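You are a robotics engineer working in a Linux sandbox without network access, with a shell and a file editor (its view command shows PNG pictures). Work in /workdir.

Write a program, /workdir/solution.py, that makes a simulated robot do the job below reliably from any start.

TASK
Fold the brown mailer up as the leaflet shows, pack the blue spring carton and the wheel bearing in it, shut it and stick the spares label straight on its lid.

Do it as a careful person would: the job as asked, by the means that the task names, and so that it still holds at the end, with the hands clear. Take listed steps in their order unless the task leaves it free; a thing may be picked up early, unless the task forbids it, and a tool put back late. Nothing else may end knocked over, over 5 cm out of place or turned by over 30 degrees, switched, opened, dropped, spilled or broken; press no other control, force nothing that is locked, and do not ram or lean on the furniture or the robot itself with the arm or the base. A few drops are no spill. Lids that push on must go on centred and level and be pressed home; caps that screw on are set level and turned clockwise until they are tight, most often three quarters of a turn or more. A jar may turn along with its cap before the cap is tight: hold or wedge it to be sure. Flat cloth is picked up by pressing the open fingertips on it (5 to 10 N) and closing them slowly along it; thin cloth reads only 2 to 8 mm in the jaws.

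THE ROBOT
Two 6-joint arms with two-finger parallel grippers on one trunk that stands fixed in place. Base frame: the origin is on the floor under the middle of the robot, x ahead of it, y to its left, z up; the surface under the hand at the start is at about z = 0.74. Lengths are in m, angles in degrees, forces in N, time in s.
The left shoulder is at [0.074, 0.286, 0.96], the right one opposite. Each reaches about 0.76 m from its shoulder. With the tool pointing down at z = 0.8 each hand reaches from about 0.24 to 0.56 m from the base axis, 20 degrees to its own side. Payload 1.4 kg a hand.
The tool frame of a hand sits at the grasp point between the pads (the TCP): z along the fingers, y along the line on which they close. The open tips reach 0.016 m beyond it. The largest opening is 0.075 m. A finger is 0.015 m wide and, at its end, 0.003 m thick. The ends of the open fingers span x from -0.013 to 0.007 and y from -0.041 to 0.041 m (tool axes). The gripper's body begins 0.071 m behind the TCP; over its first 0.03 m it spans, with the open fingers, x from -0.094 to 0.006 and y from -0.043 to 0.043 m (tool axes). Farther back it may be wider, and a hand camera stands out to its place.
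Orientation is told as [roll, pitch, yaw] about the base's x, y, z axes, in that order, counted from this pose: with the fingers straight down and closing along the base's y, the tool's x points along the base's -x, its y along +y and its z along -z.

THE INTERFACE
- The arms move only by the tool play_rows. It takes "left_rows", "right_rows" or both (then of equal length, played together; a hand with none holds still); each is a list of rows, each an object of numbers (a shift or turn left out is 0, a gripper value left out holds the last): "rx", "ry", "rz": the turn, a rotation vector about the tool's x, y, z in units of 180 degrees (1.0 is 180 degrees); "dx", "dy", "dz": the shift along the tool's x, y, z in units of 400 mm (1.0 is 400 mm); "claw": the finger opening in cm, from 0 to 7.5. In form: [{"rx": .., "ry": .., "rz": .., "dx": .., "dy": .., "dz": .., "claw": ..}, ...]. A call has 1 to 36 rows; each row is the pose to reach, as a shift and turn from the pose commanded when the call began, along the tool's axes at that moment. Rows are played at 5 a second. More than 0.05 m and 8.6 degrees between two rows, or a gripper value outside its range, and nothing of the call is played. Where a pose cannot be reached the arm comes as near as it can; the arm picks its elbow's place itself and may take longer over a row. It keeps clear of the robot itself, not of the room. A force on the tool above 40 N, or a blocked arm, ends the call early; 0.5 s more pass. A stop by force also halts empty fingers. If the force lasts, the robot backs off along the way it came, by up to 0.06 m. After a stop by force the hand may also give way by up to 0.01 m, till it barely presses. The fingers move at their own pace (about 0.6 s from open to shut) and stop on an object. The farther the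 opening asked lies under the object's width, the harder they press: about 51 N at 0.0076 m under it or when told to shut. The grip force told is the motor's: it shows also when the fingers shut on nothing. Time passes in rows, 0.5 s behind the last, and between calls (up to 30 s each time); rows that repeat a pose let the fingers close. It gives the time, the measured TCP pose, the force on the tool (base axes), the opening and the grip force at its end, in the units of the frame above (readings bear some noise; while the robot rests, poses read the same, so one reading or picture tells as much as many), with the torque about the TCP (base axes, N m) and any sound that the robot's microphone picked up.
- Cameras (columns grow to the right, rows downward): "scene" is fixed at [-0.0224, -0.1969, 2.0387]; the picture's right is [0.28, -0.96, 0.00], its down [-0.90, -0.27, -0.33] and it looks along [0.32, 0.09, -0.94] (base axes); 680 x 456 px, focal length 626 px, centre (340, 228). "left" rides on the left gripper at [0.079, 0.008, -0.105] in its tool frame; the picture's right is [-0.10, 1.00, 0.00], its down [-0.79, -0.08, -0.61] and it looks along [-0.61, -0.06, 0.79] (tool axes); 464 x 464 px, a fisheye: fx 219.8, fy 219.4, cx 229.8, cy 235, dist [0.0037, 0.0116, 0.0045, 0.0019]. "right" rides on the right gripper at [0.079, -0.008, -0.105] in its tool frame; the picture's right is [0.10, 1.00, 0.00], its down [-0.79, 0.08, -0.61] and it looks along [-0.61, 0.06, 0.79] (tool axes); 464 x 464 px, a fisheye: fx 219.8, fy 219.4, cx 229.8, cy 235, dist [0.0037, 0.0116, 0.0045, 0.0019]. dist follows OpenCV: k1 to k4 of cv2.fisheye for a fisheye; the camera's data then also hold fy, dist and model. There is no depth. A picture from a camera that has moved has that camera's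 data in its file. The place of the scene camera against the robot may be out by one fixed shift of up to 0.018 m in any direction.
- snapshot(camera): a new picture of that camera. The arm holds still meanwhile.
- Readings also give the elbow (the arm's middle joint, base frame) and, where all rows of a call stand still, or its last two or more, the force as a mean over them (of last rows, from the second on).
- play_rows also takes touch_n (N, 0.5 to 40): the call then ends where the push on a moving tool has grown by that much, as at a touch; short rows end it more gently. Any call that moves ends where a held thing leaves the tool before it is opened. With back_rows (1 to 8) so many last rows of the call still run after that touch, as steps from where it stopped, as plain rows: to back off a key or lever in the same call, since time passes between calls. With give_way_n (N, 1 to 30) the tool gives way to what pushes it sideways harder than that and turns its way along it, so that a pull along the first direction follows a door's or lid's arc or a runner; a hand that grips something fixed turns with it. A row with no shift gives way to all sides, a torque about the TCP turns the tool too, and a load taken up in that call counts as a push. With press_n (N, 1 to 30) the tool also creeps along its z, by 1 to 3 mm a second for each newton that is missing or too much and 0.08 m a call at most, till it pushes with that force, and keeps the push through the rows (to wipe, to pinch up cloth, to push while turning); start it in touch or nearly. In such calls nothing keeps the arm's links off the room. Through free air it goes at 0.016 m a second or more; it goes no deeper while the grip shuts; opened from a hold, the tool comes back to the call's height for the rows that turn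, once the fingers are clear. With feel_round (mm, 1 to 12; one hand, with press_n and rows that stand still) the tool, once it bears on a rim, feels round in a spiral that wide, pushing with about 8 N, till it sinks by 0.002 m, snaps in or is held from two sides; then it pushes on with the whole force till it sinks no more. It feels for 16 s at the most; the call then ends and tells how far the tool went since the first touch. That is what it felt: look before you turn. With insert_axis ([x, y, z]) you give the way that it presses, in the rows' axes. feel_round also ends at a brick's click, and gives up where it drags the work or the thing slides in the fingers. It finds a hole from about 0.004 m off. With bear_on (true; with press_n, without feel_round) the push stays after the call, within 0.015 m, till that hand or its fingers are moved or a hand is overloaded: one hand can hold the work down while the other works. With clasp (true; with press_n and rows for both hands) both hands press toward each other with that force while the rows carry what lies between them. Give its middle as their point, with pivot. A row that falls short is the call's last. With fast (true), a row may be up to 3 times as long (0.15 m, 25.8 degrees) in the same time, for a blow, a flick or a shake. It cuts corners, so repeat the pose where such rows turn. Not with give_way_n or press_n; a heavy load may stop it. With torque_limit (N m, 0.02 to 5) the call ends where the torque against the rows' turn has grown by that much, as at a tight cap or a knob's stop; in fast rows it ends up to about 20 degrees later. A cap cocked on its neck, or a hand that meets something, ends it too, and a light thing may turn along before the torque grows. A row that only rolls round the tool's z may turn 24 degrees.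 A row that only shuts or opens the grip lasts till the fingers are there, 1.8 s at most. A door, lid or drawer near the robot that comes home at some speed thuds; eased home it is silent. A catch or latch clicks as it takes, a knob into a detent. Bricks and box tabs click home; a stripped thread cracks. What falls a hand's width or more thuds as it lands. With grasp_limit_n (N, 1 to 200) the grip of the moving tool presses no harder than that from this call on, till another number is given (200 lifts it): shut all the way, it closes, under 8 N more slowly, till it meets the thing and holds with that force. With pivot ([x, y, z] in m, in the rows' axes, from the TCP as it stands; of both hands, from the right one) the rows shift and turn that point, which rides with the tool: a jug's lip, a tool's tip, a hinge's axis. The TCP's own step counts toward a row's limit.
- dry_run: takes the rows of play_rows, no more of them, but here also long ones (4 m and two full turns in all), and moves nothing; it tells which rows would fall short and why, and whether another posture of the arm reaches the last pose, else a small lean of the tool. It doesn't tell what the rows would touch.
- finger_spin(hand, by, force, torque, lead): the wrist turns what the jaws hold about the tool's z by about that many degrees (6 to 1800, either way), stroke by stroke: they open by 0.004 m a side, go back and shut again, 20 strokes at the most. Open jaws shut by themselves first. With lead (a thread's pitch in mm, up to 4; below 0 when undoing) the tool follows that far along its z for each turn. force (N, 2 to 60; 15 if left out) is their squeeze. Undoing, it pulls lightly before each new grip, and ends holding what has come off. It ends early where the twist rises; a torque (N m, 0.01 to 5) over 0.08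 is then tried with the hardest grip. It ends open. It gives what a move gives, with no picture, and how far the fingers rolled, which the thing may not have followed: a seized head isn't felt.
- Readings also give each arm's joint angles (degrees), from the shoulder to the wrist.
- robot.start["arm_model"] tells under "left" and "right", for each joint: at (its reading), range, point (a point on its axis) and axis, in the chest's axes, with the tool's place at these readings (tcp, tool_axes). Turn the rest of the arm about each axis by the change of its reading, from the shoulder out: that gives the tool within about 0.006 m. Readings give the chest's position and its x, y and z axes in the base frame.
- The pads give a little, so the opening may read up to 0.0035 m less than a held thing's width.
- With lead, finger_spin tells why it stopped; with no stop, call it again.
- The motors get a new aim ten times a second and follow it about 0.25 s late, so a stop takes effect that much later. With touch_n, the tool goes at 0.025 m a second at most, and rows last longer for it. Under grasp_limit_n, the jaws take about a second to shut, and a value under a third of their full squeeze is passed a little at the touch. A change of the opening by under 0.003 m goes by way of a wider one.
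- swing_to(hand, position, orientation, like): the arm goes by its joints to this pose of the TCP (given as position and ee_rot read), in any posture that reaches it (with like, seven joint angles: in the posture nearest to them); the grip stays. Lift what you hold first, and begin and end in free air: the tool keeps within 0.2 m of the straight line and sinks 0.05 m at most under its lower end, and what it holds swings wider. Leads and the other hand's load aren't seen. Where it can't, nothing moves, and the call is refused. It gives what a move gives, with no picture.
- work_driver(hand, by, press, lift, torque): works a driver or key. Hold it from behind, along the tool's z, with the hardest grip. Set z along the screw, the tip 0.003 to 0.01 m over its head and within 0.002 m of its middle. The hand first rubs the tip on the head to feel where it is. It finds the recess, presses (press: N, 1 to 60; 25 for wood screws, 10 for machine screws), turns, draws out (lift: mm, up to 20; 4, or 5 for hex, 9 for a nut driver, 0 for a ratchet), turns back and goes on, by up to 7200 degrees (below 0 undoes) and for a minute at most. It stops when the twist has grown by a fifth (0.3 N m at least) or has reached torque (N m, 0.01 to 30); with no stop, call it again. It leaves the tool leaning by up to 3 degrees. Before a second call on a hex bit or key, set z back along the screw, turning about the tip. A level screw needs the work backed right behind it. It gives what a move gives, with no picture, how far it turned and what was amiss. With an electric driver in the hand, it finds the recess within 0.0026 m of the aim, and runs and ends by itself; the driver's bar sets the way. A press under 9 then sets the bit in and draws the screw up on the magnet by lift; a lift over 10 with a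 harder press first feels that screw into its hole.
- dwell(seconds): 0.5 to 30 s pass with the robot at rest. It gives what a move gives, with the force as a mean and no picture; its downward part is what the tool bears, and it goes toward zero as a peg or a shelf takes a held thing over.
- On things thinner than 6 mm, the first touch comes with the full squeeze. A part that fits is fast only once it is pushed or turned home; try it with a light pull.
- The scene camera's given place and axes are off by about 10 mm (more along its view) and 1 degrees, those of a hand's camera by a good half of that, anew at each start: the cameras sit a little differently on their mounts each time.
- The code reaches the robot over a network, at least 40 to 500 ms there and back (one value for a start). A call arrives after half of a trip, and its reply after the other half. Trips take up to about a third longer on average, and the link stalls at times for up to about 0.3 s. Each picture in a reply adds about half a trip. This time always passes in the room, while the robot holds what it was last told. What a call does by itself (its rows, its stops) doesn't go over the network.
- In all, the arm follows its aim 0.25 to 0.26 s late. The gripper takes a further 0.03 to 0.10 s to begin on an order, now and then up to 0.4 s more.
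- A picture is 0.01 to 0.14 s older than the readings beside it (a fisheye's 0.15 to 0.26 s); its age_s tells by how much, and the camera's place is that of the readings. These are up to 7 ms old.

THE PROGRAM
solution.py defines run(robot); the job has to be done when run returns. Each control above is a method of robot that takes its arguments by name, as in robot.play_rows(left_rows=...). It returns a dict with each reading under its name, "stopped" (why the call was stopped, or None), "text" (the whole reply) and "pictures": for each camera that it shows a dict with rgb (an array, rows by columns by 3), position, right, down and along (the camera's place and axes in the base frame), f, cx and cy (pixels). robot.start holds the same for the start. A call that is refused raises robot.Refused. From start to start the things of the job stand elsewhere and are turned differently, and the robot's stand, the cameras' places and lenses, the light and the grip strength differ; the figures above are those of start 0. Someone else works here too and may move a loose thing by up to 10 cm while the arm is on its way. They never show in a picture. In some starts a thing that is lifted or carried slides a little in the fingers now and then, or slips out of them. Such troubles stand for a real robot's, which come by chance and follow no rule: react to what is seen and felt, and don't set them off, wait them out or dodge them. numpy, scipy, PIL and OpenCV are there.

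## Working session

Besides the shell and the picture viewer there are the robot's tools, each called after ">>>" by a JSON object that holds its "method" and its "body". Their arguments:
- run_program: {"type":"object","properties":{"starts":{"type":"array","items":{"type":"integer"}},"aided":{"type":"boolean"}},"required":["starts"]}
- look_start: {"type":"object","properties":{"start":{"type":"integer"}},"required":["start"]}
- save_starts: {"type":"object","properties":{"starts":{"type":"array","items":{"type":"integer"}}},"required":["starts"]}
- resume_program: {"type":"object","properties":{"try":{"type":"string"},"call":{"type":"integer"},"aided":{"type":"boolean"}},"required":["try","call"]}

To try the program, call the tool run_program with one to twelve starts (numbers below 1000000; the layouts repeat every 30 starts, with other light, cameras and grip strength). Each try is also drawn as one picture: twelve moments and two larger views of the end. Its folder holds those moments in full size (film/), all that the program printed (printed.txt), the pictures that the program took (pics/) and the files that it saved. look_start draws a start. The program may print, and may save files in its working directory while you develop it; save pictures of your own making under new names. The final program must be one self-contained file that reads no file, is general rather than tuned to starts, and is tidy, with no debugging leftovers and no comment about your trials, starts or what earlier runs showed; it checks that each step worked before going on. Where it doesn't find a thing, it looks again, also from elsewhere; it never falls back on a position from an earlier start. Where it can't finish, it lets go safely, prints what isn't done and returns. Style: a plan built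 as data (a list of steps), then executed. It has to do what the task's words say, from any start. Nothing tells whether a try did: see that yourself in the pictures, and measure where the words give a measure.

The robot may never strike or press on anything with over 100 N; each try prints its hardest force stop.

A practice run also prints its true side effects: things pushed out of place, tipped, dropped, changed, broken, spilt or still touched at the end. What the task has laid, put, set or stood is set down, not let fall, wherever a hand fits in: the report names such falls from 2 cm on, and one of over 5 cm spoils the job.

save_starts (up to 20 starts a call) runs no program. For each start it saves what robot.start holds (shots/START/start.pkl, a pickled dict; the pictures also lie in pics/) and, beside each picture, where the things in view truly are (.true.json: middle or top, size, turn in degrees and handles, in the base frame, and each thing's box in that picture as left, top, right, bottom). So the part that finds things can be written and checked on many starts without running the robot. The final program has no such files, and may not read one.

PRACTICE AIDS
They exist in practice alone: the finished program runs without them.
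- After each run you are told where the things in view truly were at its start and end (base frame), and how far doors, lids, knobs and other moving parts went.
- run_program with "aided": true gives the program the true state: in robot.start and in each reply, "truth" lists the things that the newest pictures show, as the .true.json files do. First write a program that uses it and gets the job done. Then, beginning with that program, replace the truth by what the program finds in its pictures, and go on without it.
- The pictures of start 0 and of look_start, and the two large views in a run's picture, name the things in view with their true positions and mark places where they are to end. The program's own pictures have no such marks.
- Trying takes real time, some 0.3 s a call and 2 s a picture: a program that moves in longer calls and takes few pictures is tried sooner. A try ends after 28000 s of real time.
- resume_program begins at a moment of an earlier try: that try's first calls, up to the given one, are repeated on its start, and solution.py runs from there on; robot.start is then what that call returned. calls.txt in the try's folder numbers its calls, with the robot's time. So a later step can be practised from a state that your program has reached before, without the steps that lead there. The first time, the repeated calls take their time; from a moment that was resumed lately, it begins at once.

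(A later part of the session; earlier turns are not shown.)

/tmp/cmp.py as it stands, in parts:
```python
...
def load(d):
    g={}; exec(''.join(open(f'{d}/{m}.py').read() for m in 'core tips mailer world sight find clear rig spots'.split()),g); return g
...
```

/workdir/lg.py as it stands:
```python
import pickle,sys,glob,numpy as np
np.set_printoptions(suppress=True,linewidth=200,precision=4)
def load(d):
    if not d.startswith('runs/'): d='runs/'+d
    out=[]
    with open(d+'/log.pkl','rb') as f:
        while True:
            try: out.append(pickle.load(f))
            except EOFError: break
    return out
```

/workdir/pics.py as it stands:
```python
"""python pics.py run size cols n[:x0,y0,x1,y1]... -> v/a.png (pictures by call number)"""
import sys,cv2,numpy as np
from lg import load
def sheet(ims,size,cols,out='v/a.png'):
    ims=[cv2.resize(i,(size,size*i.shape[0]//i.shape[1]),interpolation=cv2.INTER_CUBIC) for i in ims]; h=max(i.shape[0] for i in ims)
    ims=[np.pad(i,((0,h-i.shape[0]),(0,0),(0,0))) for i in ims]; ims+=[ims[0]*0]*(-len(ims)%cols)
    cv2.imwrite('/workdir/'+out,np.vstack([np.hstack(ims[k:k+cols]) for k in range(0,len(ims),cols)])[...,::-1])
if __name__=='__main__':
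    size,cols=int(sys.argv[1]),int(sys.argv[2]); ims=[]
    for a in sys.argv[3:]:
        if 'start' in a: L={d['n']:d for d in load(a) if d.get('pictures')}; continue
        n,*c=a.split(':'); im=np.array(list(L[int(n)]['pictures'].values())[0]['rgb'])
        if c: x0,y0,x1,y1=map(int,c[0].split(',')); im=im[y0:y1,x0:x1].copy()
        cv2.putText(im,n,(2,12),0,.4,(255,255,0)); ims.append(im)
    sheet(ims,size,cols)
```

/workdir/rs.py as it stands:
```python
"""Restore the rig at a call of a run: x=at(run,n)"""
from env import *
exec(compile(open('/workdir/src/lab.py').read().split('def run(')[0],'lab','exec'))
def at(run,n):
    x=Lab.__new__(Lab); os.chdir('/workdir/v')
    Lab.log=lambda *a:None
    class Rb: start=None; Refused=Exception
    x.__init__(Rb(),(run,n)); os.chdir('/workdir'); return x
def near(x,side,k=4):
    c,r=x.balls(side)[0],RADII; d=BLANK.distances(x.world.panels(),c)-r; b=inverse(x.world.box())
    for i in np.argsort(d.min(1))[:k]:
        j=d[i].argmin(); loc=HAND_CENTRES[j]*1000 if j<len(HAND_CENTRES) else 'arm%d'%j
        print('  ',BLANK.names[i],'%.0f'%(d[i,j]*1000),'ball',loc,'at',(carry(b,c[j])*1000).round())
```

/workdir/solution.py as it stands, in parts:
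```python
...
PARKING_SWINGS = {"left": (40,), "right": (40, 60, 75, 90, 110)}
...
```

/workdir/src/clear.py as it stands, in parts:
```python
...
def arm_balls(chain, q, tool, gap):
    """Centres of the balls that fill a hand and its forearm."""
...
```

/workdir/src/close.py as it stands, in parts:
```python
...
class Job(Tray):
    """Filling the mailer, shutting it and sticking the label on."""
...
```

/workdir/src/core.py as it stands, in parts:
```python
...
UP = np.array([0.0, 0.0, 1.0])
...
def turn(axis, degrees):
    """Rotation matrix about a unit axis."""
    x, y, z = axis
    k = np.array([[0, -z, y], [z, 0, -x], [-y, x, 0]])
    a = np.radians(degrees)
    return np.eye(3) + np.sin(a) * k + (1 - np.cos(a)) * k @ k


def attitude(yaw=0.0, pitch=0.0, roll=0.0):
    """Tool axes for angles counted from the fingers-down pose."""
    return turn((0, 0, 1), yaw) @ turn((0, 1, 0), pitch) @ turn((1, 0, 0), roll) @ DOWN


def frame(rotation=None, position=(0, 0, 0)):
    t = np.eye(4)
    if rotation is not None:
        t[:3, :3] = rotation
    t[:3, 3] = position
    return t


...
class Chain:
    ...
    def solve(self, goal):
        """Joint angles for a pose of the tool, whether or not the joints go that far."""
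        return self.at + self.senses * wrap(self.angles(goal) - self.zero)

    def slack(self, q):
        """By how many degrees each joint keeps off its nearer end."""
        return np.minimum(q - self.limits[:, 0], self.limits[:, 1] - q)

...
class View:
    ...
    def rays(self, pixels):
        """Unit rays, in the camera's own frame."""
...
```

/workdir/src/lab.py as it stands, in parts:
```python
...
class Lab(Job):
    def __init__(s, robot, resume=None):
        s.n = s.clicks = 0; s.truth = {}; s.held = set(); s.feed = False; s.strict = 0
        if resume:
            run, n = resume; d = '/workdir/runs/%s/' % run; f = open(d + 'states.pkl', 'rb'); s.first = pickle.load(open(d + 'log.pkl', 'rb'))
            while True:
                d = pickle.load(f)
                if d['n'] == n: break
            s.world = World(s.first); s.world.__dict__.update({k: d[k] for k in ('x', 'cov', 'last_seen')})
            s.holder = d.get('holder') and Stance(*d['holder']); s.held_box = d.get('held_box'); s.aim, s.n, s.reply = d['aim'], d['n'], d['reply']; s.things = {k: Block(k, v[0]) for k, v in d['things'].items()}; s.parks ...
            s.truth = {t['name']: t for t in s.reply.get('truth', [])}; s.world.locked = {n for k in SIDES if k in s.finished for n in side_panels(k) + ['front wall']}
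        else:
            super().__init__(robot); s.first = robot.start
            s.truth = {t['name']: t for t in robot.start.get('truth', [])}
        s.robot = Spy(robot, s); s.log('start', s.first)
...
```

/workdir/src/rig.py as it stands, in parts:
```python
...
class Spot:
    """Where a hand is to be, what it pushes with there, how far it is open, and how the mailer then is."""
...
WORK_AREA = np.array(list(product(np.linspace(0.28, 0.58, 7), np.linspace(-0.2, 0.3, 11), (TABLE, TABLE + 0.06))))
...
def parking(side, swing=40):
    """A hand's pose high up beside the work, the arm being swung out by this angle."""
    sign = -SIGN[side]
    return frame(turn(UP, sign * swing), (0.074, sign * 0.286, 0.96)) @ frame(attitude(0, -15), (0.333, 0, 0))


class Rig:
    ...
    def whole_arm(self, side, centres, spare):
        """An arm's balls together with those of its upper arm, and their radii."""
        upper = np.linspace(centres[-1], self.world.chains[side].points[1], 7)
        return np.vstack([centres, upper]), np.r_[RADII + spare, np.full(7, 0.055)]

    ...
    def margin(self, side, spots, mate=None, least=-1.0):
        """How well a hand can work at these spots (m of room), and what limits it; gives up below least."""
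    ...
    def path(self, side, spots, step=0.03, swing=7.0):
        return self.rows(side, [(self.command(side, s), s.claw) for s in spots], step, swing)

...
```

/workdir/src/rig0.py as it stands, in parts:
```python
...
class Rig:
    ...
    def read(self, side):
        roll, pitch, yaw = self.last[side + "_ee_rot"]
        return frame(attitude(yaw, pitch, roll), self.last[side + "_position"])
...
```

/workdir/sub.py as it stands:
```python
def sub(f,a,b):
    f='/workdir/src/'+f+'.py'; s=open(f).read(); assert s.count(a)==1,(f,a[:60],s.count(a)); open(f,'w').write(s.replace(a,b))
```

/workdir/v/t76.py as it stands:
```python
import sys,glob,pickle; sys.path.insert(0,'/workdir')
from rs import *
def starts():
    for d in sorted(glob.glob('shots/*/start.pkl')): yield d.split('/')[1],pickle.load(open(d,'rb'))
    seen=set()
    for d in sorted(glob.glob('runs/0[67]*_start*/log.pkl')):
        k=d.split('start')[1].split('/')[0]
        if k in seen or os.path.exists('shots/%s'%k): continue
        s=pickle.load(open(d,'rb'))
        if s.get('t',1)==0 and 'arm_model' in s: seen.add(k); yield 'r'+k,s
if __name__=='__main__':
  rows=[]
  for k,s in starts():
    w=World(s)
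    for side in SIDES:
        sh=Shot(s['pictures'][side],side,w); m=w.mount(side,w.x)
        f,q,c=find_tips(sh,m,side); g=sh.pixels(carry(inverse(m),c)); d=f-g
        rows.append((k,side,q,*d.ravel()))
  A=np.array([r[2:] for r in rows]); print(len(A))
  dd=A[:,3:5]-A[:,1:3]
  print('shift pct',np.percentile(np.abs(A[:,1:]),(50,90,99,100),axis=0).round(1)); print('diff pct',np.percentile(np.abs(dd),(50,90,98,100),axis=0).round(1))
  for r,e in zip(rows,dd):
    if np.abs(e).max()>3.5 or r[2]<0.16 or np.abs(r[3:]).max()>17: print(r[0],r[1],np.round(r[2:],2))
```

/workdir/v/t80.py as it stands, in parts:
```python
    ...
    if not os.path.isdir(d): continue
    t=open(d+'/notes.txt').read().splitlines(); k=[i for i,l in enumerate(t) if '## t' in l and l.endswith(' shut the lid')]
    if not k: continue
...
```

View /workdir/v/a.png

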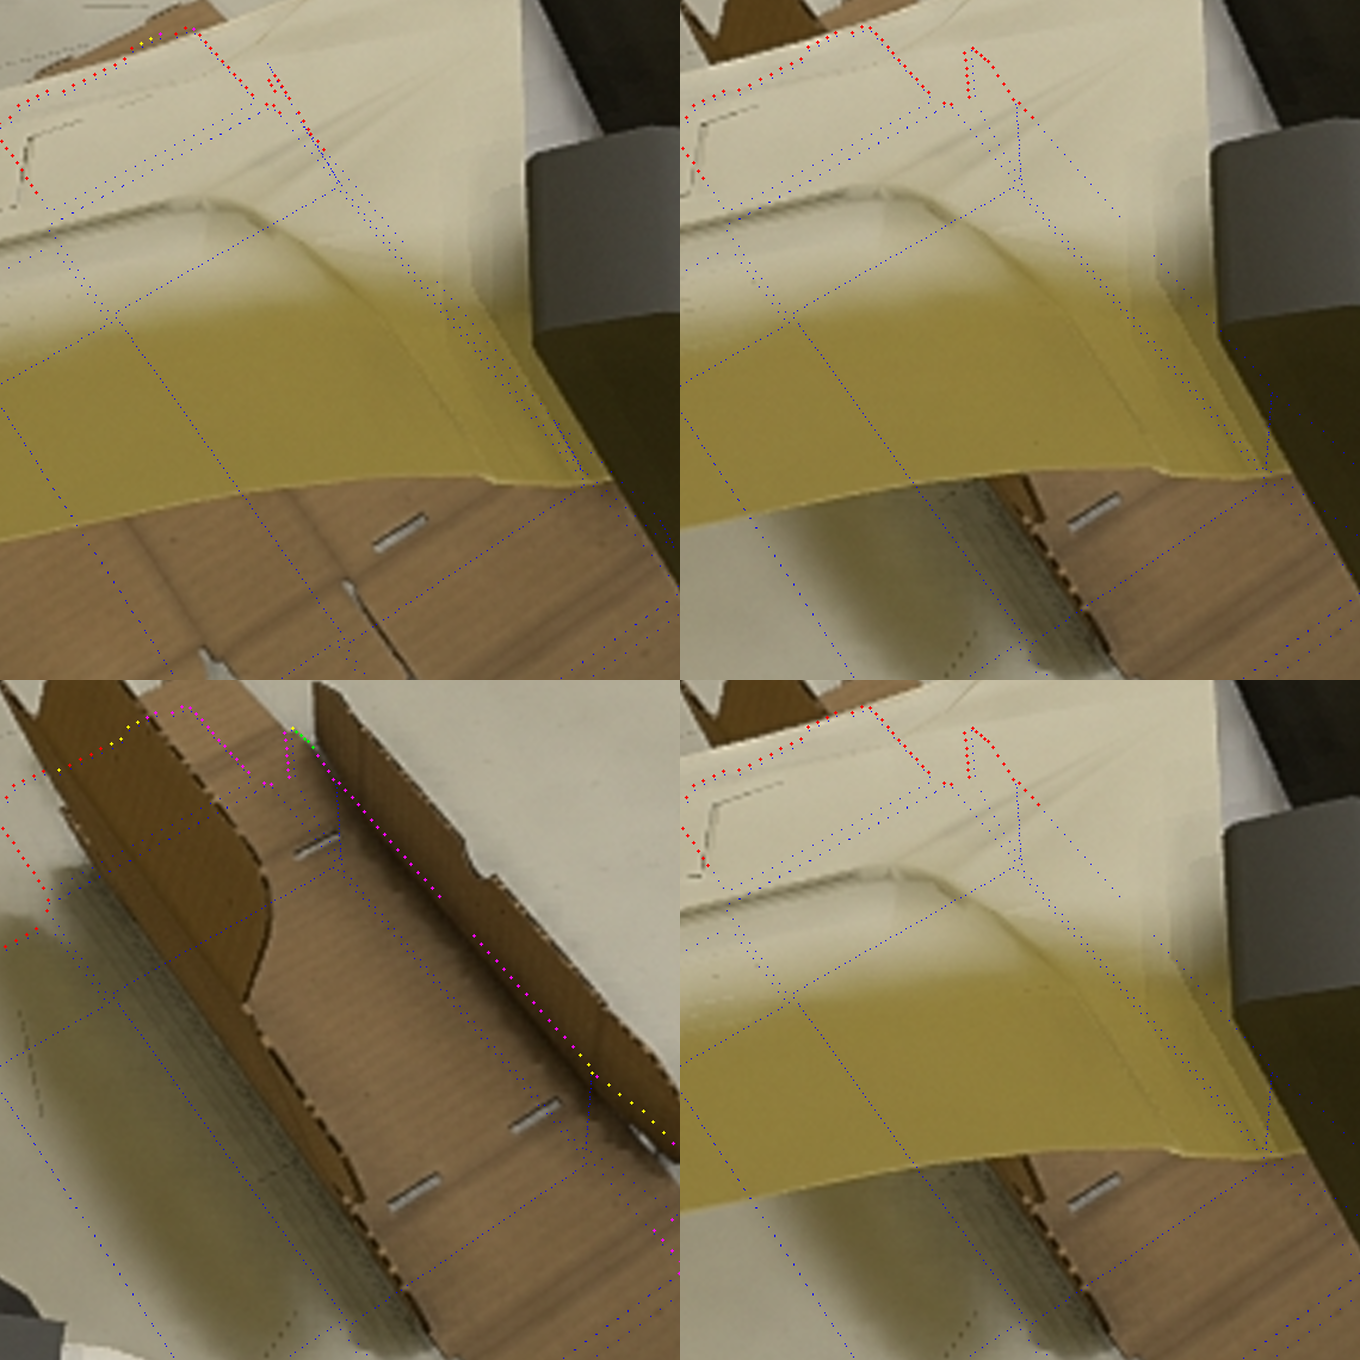

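```bash
cd /workdir; python pics.py 680 2 075_start367 4 142 167 189; cat > v/t83.py <<'EOF'
import sys,glob,pickle; sys.path.insert(0,'/workdir'); sys.path.insert(0,'/workdir/v')
from rs import *
from t76 import starts
class Rb: pass
rows=[]
for k,s in starts():
    rb=Rb(); rb.start=s; x=Job(rb); eye=np.array(s['pictures']['scene']['position'])
    def shade(side,pose):
        chain=x.world.chains[side]; rays=WORK_AREA-eye
        centres, radii = x.whole_arm(side, arm_balls(chain, chain.solve(pose), pose, 0.075), 0.01)
        misses = np.linalg.norm(np.cross(rays[:, None], centres - eye), axis=-1) / np.linalg.norm(rays, axis=1)[:, None]
        return (misses < radii).any(1).mean()
    rows.append((k,eye,[shade(L,parking(L,a)) for a in(40,50,60,75,90)],shade(R,x.parks[R])))
print(len(rows))
for r in sorted(rows,key=lambda r:-r[2][0])[:22]: print(r[0],r[1].round(2),np.round(r[2],2),round(r[3],2))
print('right'); 
for r in sorted(rows,key=lambda r:-r[3])[:8]: print(r[0],r[1].round(2),np.round(r[2],2),round(r[3],2))
E=np.array([r[1] for r in rows]); print(np.percentile(E,(0,5,25,50,75,95,100),axis=0).round(2))
EOF
python v/t83.py
```

```text
154
r367 [0.08 0.49 1.48] [0.52 0.34 0.18 0.02 0.  ] 0.0
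205 [0.2  0.48 1.64] [0.03 0.   0.   0.   0.  ] 0.0
22 [0.1  0.43 1.99] [0.01 0.   0.   0.   0.  ] 0.0
0 [-0.02 -0.2   2.04] [0. 0. 0. 0. 0.] 0.0
1 [0.13 0.3  1.75] [0. 0. 0. 0. 0.] 0.0
10 [0.25 0.04 1.79] [0. 0. 0. 0. 0.] 0.0
11 [0.31 0.3  1.76] [0. 0. 0. 0. 0.] 0.0
12 [0.06 0.05 2.05] [0. 0. 0. 0. 0.] 0.0
13 [ 0.23 -0.01  1.77] [0. 0. 0. 0. 0.] 0.0
14 [ 0.18 -0.25  1.77] [0. 0. 0. 0. 0.] 0.0
15 [ 0.2  -0.12  1.8 ] [0. 0. 0. 0. 0.] 0.0
16 [ 0.24 -0.21  1.75] [0. 0. 0. 0. 0.] 0.0
17 [0.04 0.19 1.82] [0. 0. 0. 0. 0.] 0.0
18 [0.22 0.25 1.78] [0. 0. 0. 0. 0.] 0.0
19 [0.26 0.29 1.78] [0. 0. 0. 0. 0.] 0.0
2 [0.29 0.19 1.77] [0. 0. 0. 0. 0.] 0.0
20 [-0.01  0.24  2.06] [0. 0. 0. 0. 0.] 0.0
200 [0.16 0.17 1.75] [0. 0. 0. 0. 0.] 0.0
201 [0.3  0.25 1.77] [0. 0. 0. 0. 0.] 0.0
202 [0.1  0.39 2.  ] [0. 0. 0. 0. 0.] 0.0
203 [0.25 0.05 1.81] [0. 0. 0. 0. 0.] 0.0
204 [ 0.32 -0.2   1.87] [0. 0. 0. 0. 0.] 0.0
right
224 [-0.19 -1.09  2.02] [0. 0. 0. 0. 0.] 0.03
214 [ 0.11 -0.64  1.44] [0. 0. 0. 0. 0.] 0.01
r338 [ 0.33 -0.58  1.5 ] [0. 0. 0. 0. 0.] 0.01
229 [-0.17 -1.11  2.03] [0. 0. 0. 0. 0.] 0.01
r32 [ 0.29 -0.79  1.43] [0. 0. 0. 0. 0.] 0.01
0 [-0.02 -0.2   2.04] [0. 0. 0. 0. 0.] 0.0
1 [0.13 0.3  1.75] [0. 0. 0. 0. 0.] 0.0
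10 [0.25 0.04 1.79] [0. 0. 0. 0. 0.] 0.0
[[-0.19 -1.11  1.16]
 [-0.05 -0.45  1.67]
 [ 0.1  -0.13  1.75]
 [ 0.18  0.04  1.78]
 [ 0.25  0.18  2.01]
 [ 0.35  0.36  2.11]
 [ 0.37  0.49  2.16]]
```

View /workdir/v/a.png

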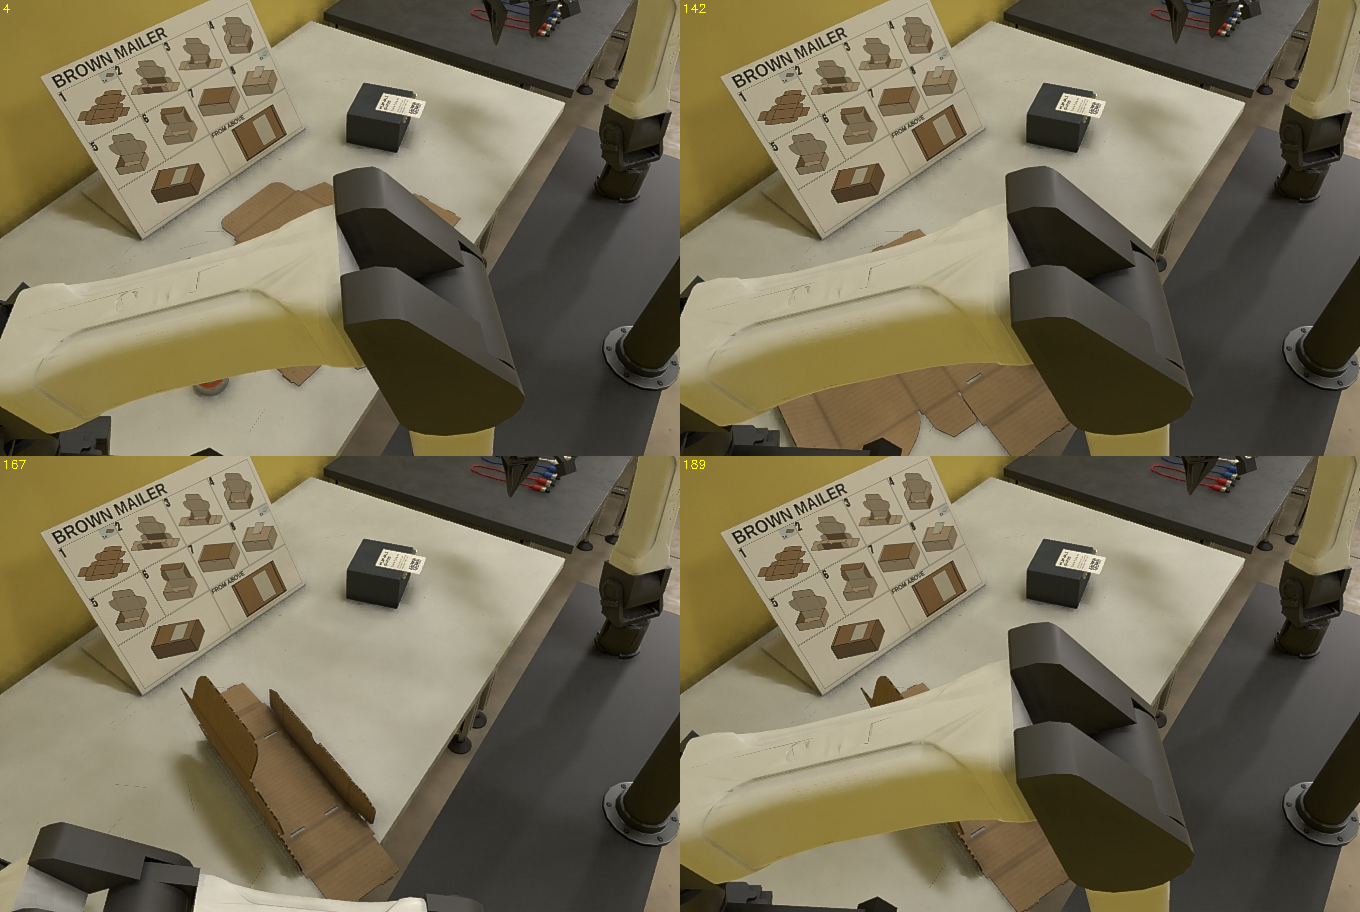

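```bash
cd /workdir; cat > v/t84.py <<'EOF'
import sys,glob,pickle; sys.path.insert(0,'/workdir')
from rs import *
W=[]
for d in sorted(glob.glob('runs/07*_start*/notes.txt')):
    f=open(d.replace('notes.txt','states.pkl'),'rb')
    try:
        while True:
            s=pickle.load(f)
            if 'wall' in s['things']: W.append((round(s['things']['wall'][0][1,3],3),round(s['things']['wall'][0][0,3],2),d[5:17])); break
    except EOFError: pass
print(sorted(W)[:8],sorted(W)[-3:])
x=at('075_start367',30); s=x.first; eye=np.array(s['pictures']['scene']['position']); chain=x.world.chains[L]; print(x.things['wall'].pose[:2,3])
for swing,reach,pitch,z in [(40,.333,-15,.96),(60,.25,-15,.96),(75,.23,-15,.96),(75,.2,-15,.96),(75,.2,0,.96),(75,.23,0,.96),(90,.2,0,.96),(90,.22,-15,.96),(110,.23,-15,.96),(110,.23,0,.96)]:
    pose=frame(turn(UP, swing), (0.074, 0.286, z)) @ frame(attitude(0, pitch), (reach, 0, 0)); q=chain.solve(pose)
    centres, radii = x.whole_arm(L, arm_balls(chain, q, pose, 0.075), 0.01); rays=WORK_AREA-eye
    misses = np.linalg.norm(np.cross(rays[:, None], centres - eye), axis=-1) / np.linalg.norm(rays, axis=1)[:, None]
    print(swing,reach,pitch,'shade %.2f'%(misses < radii).any(1).mean(),'maxy %.3f'%(centres[:,1]+radii-.01).max(),q.round(),chain.slack(q).round(),x.margin(L,[Spot(pose)]))
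EOF
python v/t84.py; grep -n 'parking(\|\.parks' src/{rig,moves,opening,job,close,push,spots}.py; sed -n 1,65p src/clear.py
```

```text
[(np.float64(0.56), np.float64(0.28), '073_start349'), (np.float64(0.563), np.float64(0.18), '072_start313'), (np.float64(0.581), np.float64(0.18), '072_start300'), (np.float64(0.611), np.float64(0.18), '075_start369'), (np.float64(0.611), np.float64(0.19), '070_start9/n'), (np.float64(0.611), np.float64(0.28), '072_start315'), (np.float64(0.614), np.float64(0.19), '071_start9/n'), (np.float64(0.617), np.float64(0.18), '070_start219')] [(np.float64(0.731), np.float64(0.28), '073_start350'), (np.float64(0.773), np.float64(0.28), '075_start388'), (np.float64(0.782), np.float64(0.17), '073_start352')]
[0.223 0.626]
40 0.333 -15 shade 0.52 maxy 0.588 [-37.  10.  98.  57.  91.   3.] [111.  98.  77.  31.  87. 115.] (np.float64(0.0575), 'softness')
60 0.25 -15 shade 0.11 maxy 0.592 [-55. -10. 117.  58.  91.   4.] [ 93.  78.  58.  30.  87. 114.] (np.float64(0.0575), 'softness')
75 0.23 -15 shade 0.01 maxy 0.593 [-70. -16. 122.  59.  91.   4.] [ 78.  72.  53.  29.  87. 114.] (np.float64(0.0366453635650996), 'trunk')
75 0.2 -15 shade 0.01 maxy 0.564 [-70. -23. 126.  61.  91.   5.] [ 78.  65.  49.  27.  87. 113.] (np.float64(0.010163051981247138), 'trunk')
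75 0.2 0 shade 0.01 maxy 0.605 [-71.  -8. 117.  71.  90.   4.] [ 77.  80.  58.  17.  88. 114.] (np.float64(0.03458689349923054), 'joint 4')
75 0.23 0 shade 0.01 maxy 0.634 [-71.  -1. 111.  71.  90.   4.] [ 77.  87.  64.  17.  88. 114.] (np.float64(0.03565839269734562), 'joint 4')
90 0.2 0 shade 0.00 maxy 0.616 [-86.  -9. 117.  72.  90.   4.] [ 62.  79.  58.  16.  88. 114.] (np.float64(0.03429957439774154), 'joint 4')
90 0.22 -15 shade 0.00 maxy 0.590 [-86. -19. 124.  60.  91.   4.] [ 62.  69.  51.  28.  87. 114.] (np.float64(0.023501705633199803), 'trunk')
110 0.23 -15 shade 0.00 maxy 0.589 [-108.  -18.  123.   59.   91.    2.] [ 40.  70.  52.  29.  87. 116.] (np.float64(0.028359478054618255), 'trunk')
110 0.23 0 shade 0.00 maxy 0.627 [-108.   -3.  112.   71.   90.    2.] [ 40.  85.  63.  17.  88. 116.] (np.float64(0.03551216340313266), 'joint 4')
src/rig.py:21:def parking(side, swing=40):
src/rig.py:38:        self.parks = {side: self.parking_place(side, robot.start["pictures"]["scene"]) for side in SIDES}
src/rig.py:49:        return min((parking(side, swing) for swing in PARKING_SWINGS[side]), key=shade)
src/rig.py:231:        home = chain.solve(parking(side))
src/moves.py:144:        return apart(self.tool(side), self.parks[side])[0] < 0.05
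src/moves.py:148:            self.go(side, Spot(self.parks[side]), 0)


# ------------------------------------------------------------ room for the arms

def hand_balls():
    """Balls that fill a shut hand (x, y, z, radius), and the finger that each rides on (or 0)."""
    balls = []
    for finger in (-1, 1):
        for z in (14, 6, -4, -16, -30, -44, -57):
            radius = 1.5 + 0.125 * (16 - z)
            for x in np.linspace(6 - radius, radius - 2 - 0.77 * (16 - z), 2 if z > -10 else 3):
                balls.append((x, finger * radius, z, radius, finger))
        balls.append((-84, finger * 10, -64, 10, finger))
    balls += [(x, y, -80, 12, 0) for x in (-82, -56, -31, -6) for y in (-45, -15, 15, 45)]
    balls += [(-44, 0, -115, 31, 0), (-44, 0, -142, 31, 0), (-44, 0, -168, 38, 0)]
    balls += [(15, 0, -130, 8, 0), (40, 0, -123, 8, 0), (62, 0, -117, 8, 0), (86, 0, -112, 22, 0)]
    balls = np.array(balls, float)
    return balls[:, :3] / 1000, balls[:, 3] / 1000, balls[:, 4]


HAND_CENTRES, HAND_RADII, HAND_FINGER = hand_balls()
ARM_RADII = np.array([0.036, 0.036, 0.042, 0.036, 0.036, 0.042, 0.048, 0.055])
RADII = np.r_[HAND_RADII, ARM_RADII]
WIDE_RADII = np.r_[HAND_RADII + 0.011, ARM_RADII + (0.011, 0.011, 0.014, 0.018, 0.02, 0.02, 0.016, 0.011)]
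IS_FINGER = np.r_[HAND_FINGER != 0, np.zeros(len(ARM_RADII), bool)]


def arm_balls(chain, q, tool, gap):
    """Centres of the balls that fill a hand and its forearm."""
    links = chain.links(q)
    elbow, knuckle = carry(links[2], chain.points[2]), carry(links[3], chain.points[3])
    wrist = carry(tool, chain.wrist)
    outward = np.cross(links[3][:3, :3] @ chain.axes[3] * chain.senses[3], wrist - knuckle) / chain.lengths[2]
    arm = [wrist - 0.05 * outward, (wrist + knuckle) / 2 - 0.04 * outward, *np.linspace(knuckle, elbow, 6)]
    hand = carry(tool, HAND_CENTRES + np.outer(HAND_FINGER, (0, gap / 2, 0)))
    return np.vstack([hand, arm])


SHAPES = {**{name: (size, frame()) for name, size in ITEMS.items()},
          "feeder": (FEEDER, frame(None, FEEDER_MIDDLE)),
          "leaflet": ((0.02, 0.44, 0.3), frame(turn((0, 1, 0), LEAFLET_LEAN)) @ frame(None, (0, 0, 0.15))),
          "wall": ((3.0, 0.4, 3.0), frame(None, (0, 0.245, 0))),
          "beam": ((0.316, 1.6, 0.085), frame())}


class Block:
    """A box-shaped thing in the room."""

    def __init__(self, name, pose):
        size, offset = SHAPES[name]
        self.name, self.pose, self.body, self.size = name, pose, pose @ offset, np.array(size)

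    def distance(self, points):
        out = np.abs((points - self.body[:3, 3]) @ self.body[:3, :3]) - self.size / 2
        return np.linalg.norm(np.maximum(out, 0), axis=-1) + np.minimum(out.max(-1), 0)


BEAM = Block("beam", frame(None, (0.0, 0.0, 0.8225)))


def trunk_distance(points):
    """The distance from the beam, the shoulders that stand on it, and what is between them."""
    x, y, z = points[:, 0], np.abs(points[:, 1]), points[:, 2]
    shoulders = np.linalg.norm([x - 0.06, y - 0.3, np.maximum(z - 1.0, 0)], axis=0) - 0.06
    return np.min([BEAM.distance(points), shoulders, np.maximum(x - 0.09, y - 0.3)], 0)
```

```bash
cd /workdir; cat > /tmp/e.py <<'EOF'
from sub import sub
sub('rig','''PARKING_SWINGS = {"left": (40,), "right": (40, 60, 75, 90, 110)}
''','''# How far an arm may be swung out to wait, and how far it then reaches; the left one has the room's wall beside it.
PARKINGS = {"left": ((40, 0.333), (75, 0.23), (95, 0.22)), "right": [(swing, 0.333) for swing in (40, 60, 75, 90, 110)]}
''')
sub('rig','def parking(side, swing=40):','def parking(side, swing=40, reach=0.333):')
sub('rig','(0.333, 0, 0))','(reach, 0, 0))')
sub('rig','min((parking(side, swing) for swing in PARKING_SWINGS[side]), key=shade)','min((parking(side, *way) for way in PARKINGS[side]), key=shade)')
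EOF
PYTHONPATH=. python /tmp/e.py; cat > final.sh <<'EOF'
cd /workdir; for m in core tips mailer world sight find clear rig spots push moves opening job close plan main; do cat src/$m.py; done > solution.py; python -m py_compile solution.py
EOF
sh final.sh; cat > unused.py <<'EOF'
import ast,collections,re
src=open('/workdir/solution.py').read(); t=ast.parse(src)
loads=collections.Counter()
for n in ast.walk(t):
    if isinstance(n,ast.Name) and isinstance(n.ctx,ast.Load): loads[n.id]+=1
    if isinstance(n,ast.Attribute) and isinstance(n.ctx,ast.Load): loads[n.attr]+=1
for n in ast.walk(t):
    if isinstance(n,(ast.FunctionDef,ast.ClassDef)) and not loads[n.name] and not n.name.startswith('__'): print('def',n.name,n.lineno)
    if isinstance(n,ast.Name) and isinstance(n.ctx,ast.Store) and not loads[n.id] and n.id!='_': print('name',n.id,n.lineno)
    if isinstance(n,ast.Attribute) and isinstance(n.ctx,ast.Store) and not loads[n.attr]: print('attr',n.attr,n.lineno)
    if isinstance(n,(ast.Import,ast.ImportFrom)):
        for a in n.names:
            if not loads[a.asname or a.name]: print('import',a.name)
    if isinstance(n,ast.FunctionDef):
        used={m.id for m in ast.walk(n) if isinstance(m,ast.Name) and isinstance(m.ctx,ast.Load)}
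        for m in ast.walk(n):
            if isinstance(m,ast.Name) and isinstance(m.ctx,ast.Store) and m.id not in used and m.id!='_': print('local',n.name,m.id)
        for a in n.args.args:
            if a.arg not in used and a.arg!='self': print('arg',n.name,a.arg)
import builtins
defs={n.id for n in ast.walk(t) if isinstance(n,ast.Name) and isinstance(n.ctx,ast.Store)}|{n.name for n in ast.walk(t) if isinstance(n,(ast.FunctionDef,ast.ClassDef,ast.ExceptHandler))}|{n.arg for n in ast.walk(t) if isinstance(n,ast.arg)}|{a.asname or a.name for n in ast.walk(t) if isinstance(n,(ast.Import,ast.ImportFrom)) for a in n.names}|set(dir(builtins))
print('undefined',{n.id for n in ast.walk(t) if isinstance(n,ast.Name)}-defs)
L=src.splitlines(); print(len(L),'lines; longest',max(map(len,L)), sum(len(l)>140 for l in L))
EOF
python unused.py; cat src/core.py | head -60; cat src/moves.py | sed -n 1,80p
```

```text
def run 3045
def onto 234
undefined set()
3046 lines; longest 155 5
from collections import namedtuple
from contextlib import contextmanager, suppress
from copy import copy
from functools import cache
from itertools import chain, cycle, product

import cv2
import numpy as np
from scipy.ndimage import gaussian_filter, grey_closing, map_coordinates
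from scipy.spatial import ConvexHull
from scipy.spatial.distance import cdist
from scipy.spatial.transform import Rotation

SIDES = ("left", "right")
SIGN = {"left": -1, "right": 1}
DOWN = np.diag([-1.0, 1.0, -1.0])
UP = np.array([0.0, 0.0, 1.0])
TABLE = 0.74
TIP = 0.016


# ---------------------------------------------------------------- geometry

def unit(v):
    v = np.asarray(v, float)
    return v / np.linalg.norm(v)


def turn(axis, degrees):
    """Rotation matrix about a unit axis."""
    x, y, z = axis
    k = np.array([[0, -z, y], [z, 0, -x], [-y, x, 0]])
    a = np.radians(degrees)
    return np.eye(3) + np.sin(a) * k + (1 - np.cos(a)) * k @ k


def attitude(yaw=0.0, pitch=0.0, roll=0.0):
    """Tool axes for angles counted from the fingers-down pose."""
    return turn((0, 0, 1), yaw) @ turn((0, 1, 0), pitch) @ turn((1, 0, 0), roll) @ DOWN


def frame(rotation=None, position=(0, 0, 0)):
    t = np.eye(4)
    if rotation is not None:
        t[:3, :3] = rotation
    t[:3, 3] = position
    return t


def inverse(t):
    return frame(t[:3, :3].T, -t[:3, :3].T @ t[:3, 3])


def carry(t, points):
    return np.asarray(points, float) @ t[:3, :3].T + t[:3, 3]


def about(axis, point, degrees):
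    r = turn(axis, degrees)
    return frame(r, np.asarray(point) - r @ point)


# ------------------------------------------------------------- working the card

SURPRISE = 45.0


class Fail(Exception):
    """A step can't be done."""


def need(thing, trouble):
    if thing is None:
        raise Fail(trouble)
    return thing


class Hands(Rig):
    """The moves that the steps of the job are made of."""

    def choose(self, options, judge, enough=0.025, least=0.002):
        """The first option with room enough, else the one with the most; None if none has any."""
        best, most = None, (least, "none")
        for option in options:
            room = judge(option, most[0])
            if room[0] > most[0]:
                best, most = option, room
            if room[0] >= enough:
                break
        self.chosen = most
        return best

    @staticmethod
    def worst(least, *tests):
        """The least room of several tests, taken in turn till one falls below least."""
        out = (1.0, "")
        for test in tests:
            out = min(out, test())
            if out[0] < least:
                break
        return out

    @contextmanager
    def without(self, *names):
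        """Leave these things out of account for a while."""
        things = self.things
        self.things = {name: thing for name, thing in things.items() if name not in names}
        try:
            yield
        finally:
            self.things = things

    def balls_at(self, side, spot, gap=0.003):
        return self.balls(side, self.world.readings_for(side, spot.pose), spot.claw or gap, self.command(side, spot))

    def fits(self, boxes, folds=None):
        """The least distance of the mailer, at these places, from the other things."""
        rims = np.vstack([BLANK.rim(self.world.supposing(box, folds or {}))[::2] for box in boxes])
        return min([(trunk_distance(rims).min(), "trunk")] + [(b.distance(rims).min(), b.name) for b in self.things.values()])

    def on_table(self, points):
        """How far points lie inside the table's near and left edges."""
        return ((points - self.things["wall"].pose[:3, 3])[..., :2] * (1, -1)).min(-1)

    def pick_up_way(self, box, name, sides, enough=0.025, least=0.002):
        """The stance in which a hand can pick up a flat flap, if there is one."""
        def judge(stance, least):
            spots = Site(box, stance).pick_up_path()
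            tip = Site(box, stance).spot(LENGTH[name] + 6, 0).pose[:3, 3]
            return min(self.margin(stance.side, spots, None, least), (2 * self.on_table(tip), "table's edge"))

        alongs = (35, -35, 60, -60) if name == "front wall" else (0,)
        return self.choose(self.stances(name, (-15, -25, -5), alongs, sides), judge, enough, least)

    def site(self, stance):
        return Site(self.world.box(), stance)

    def stances(self, name, pitches, alongs=(0,), sides=SIDES):
        return [Stance(s, name, f, p, a) for p, a, s, f in product(pitches, alongs, sides, (1, -1))]
```

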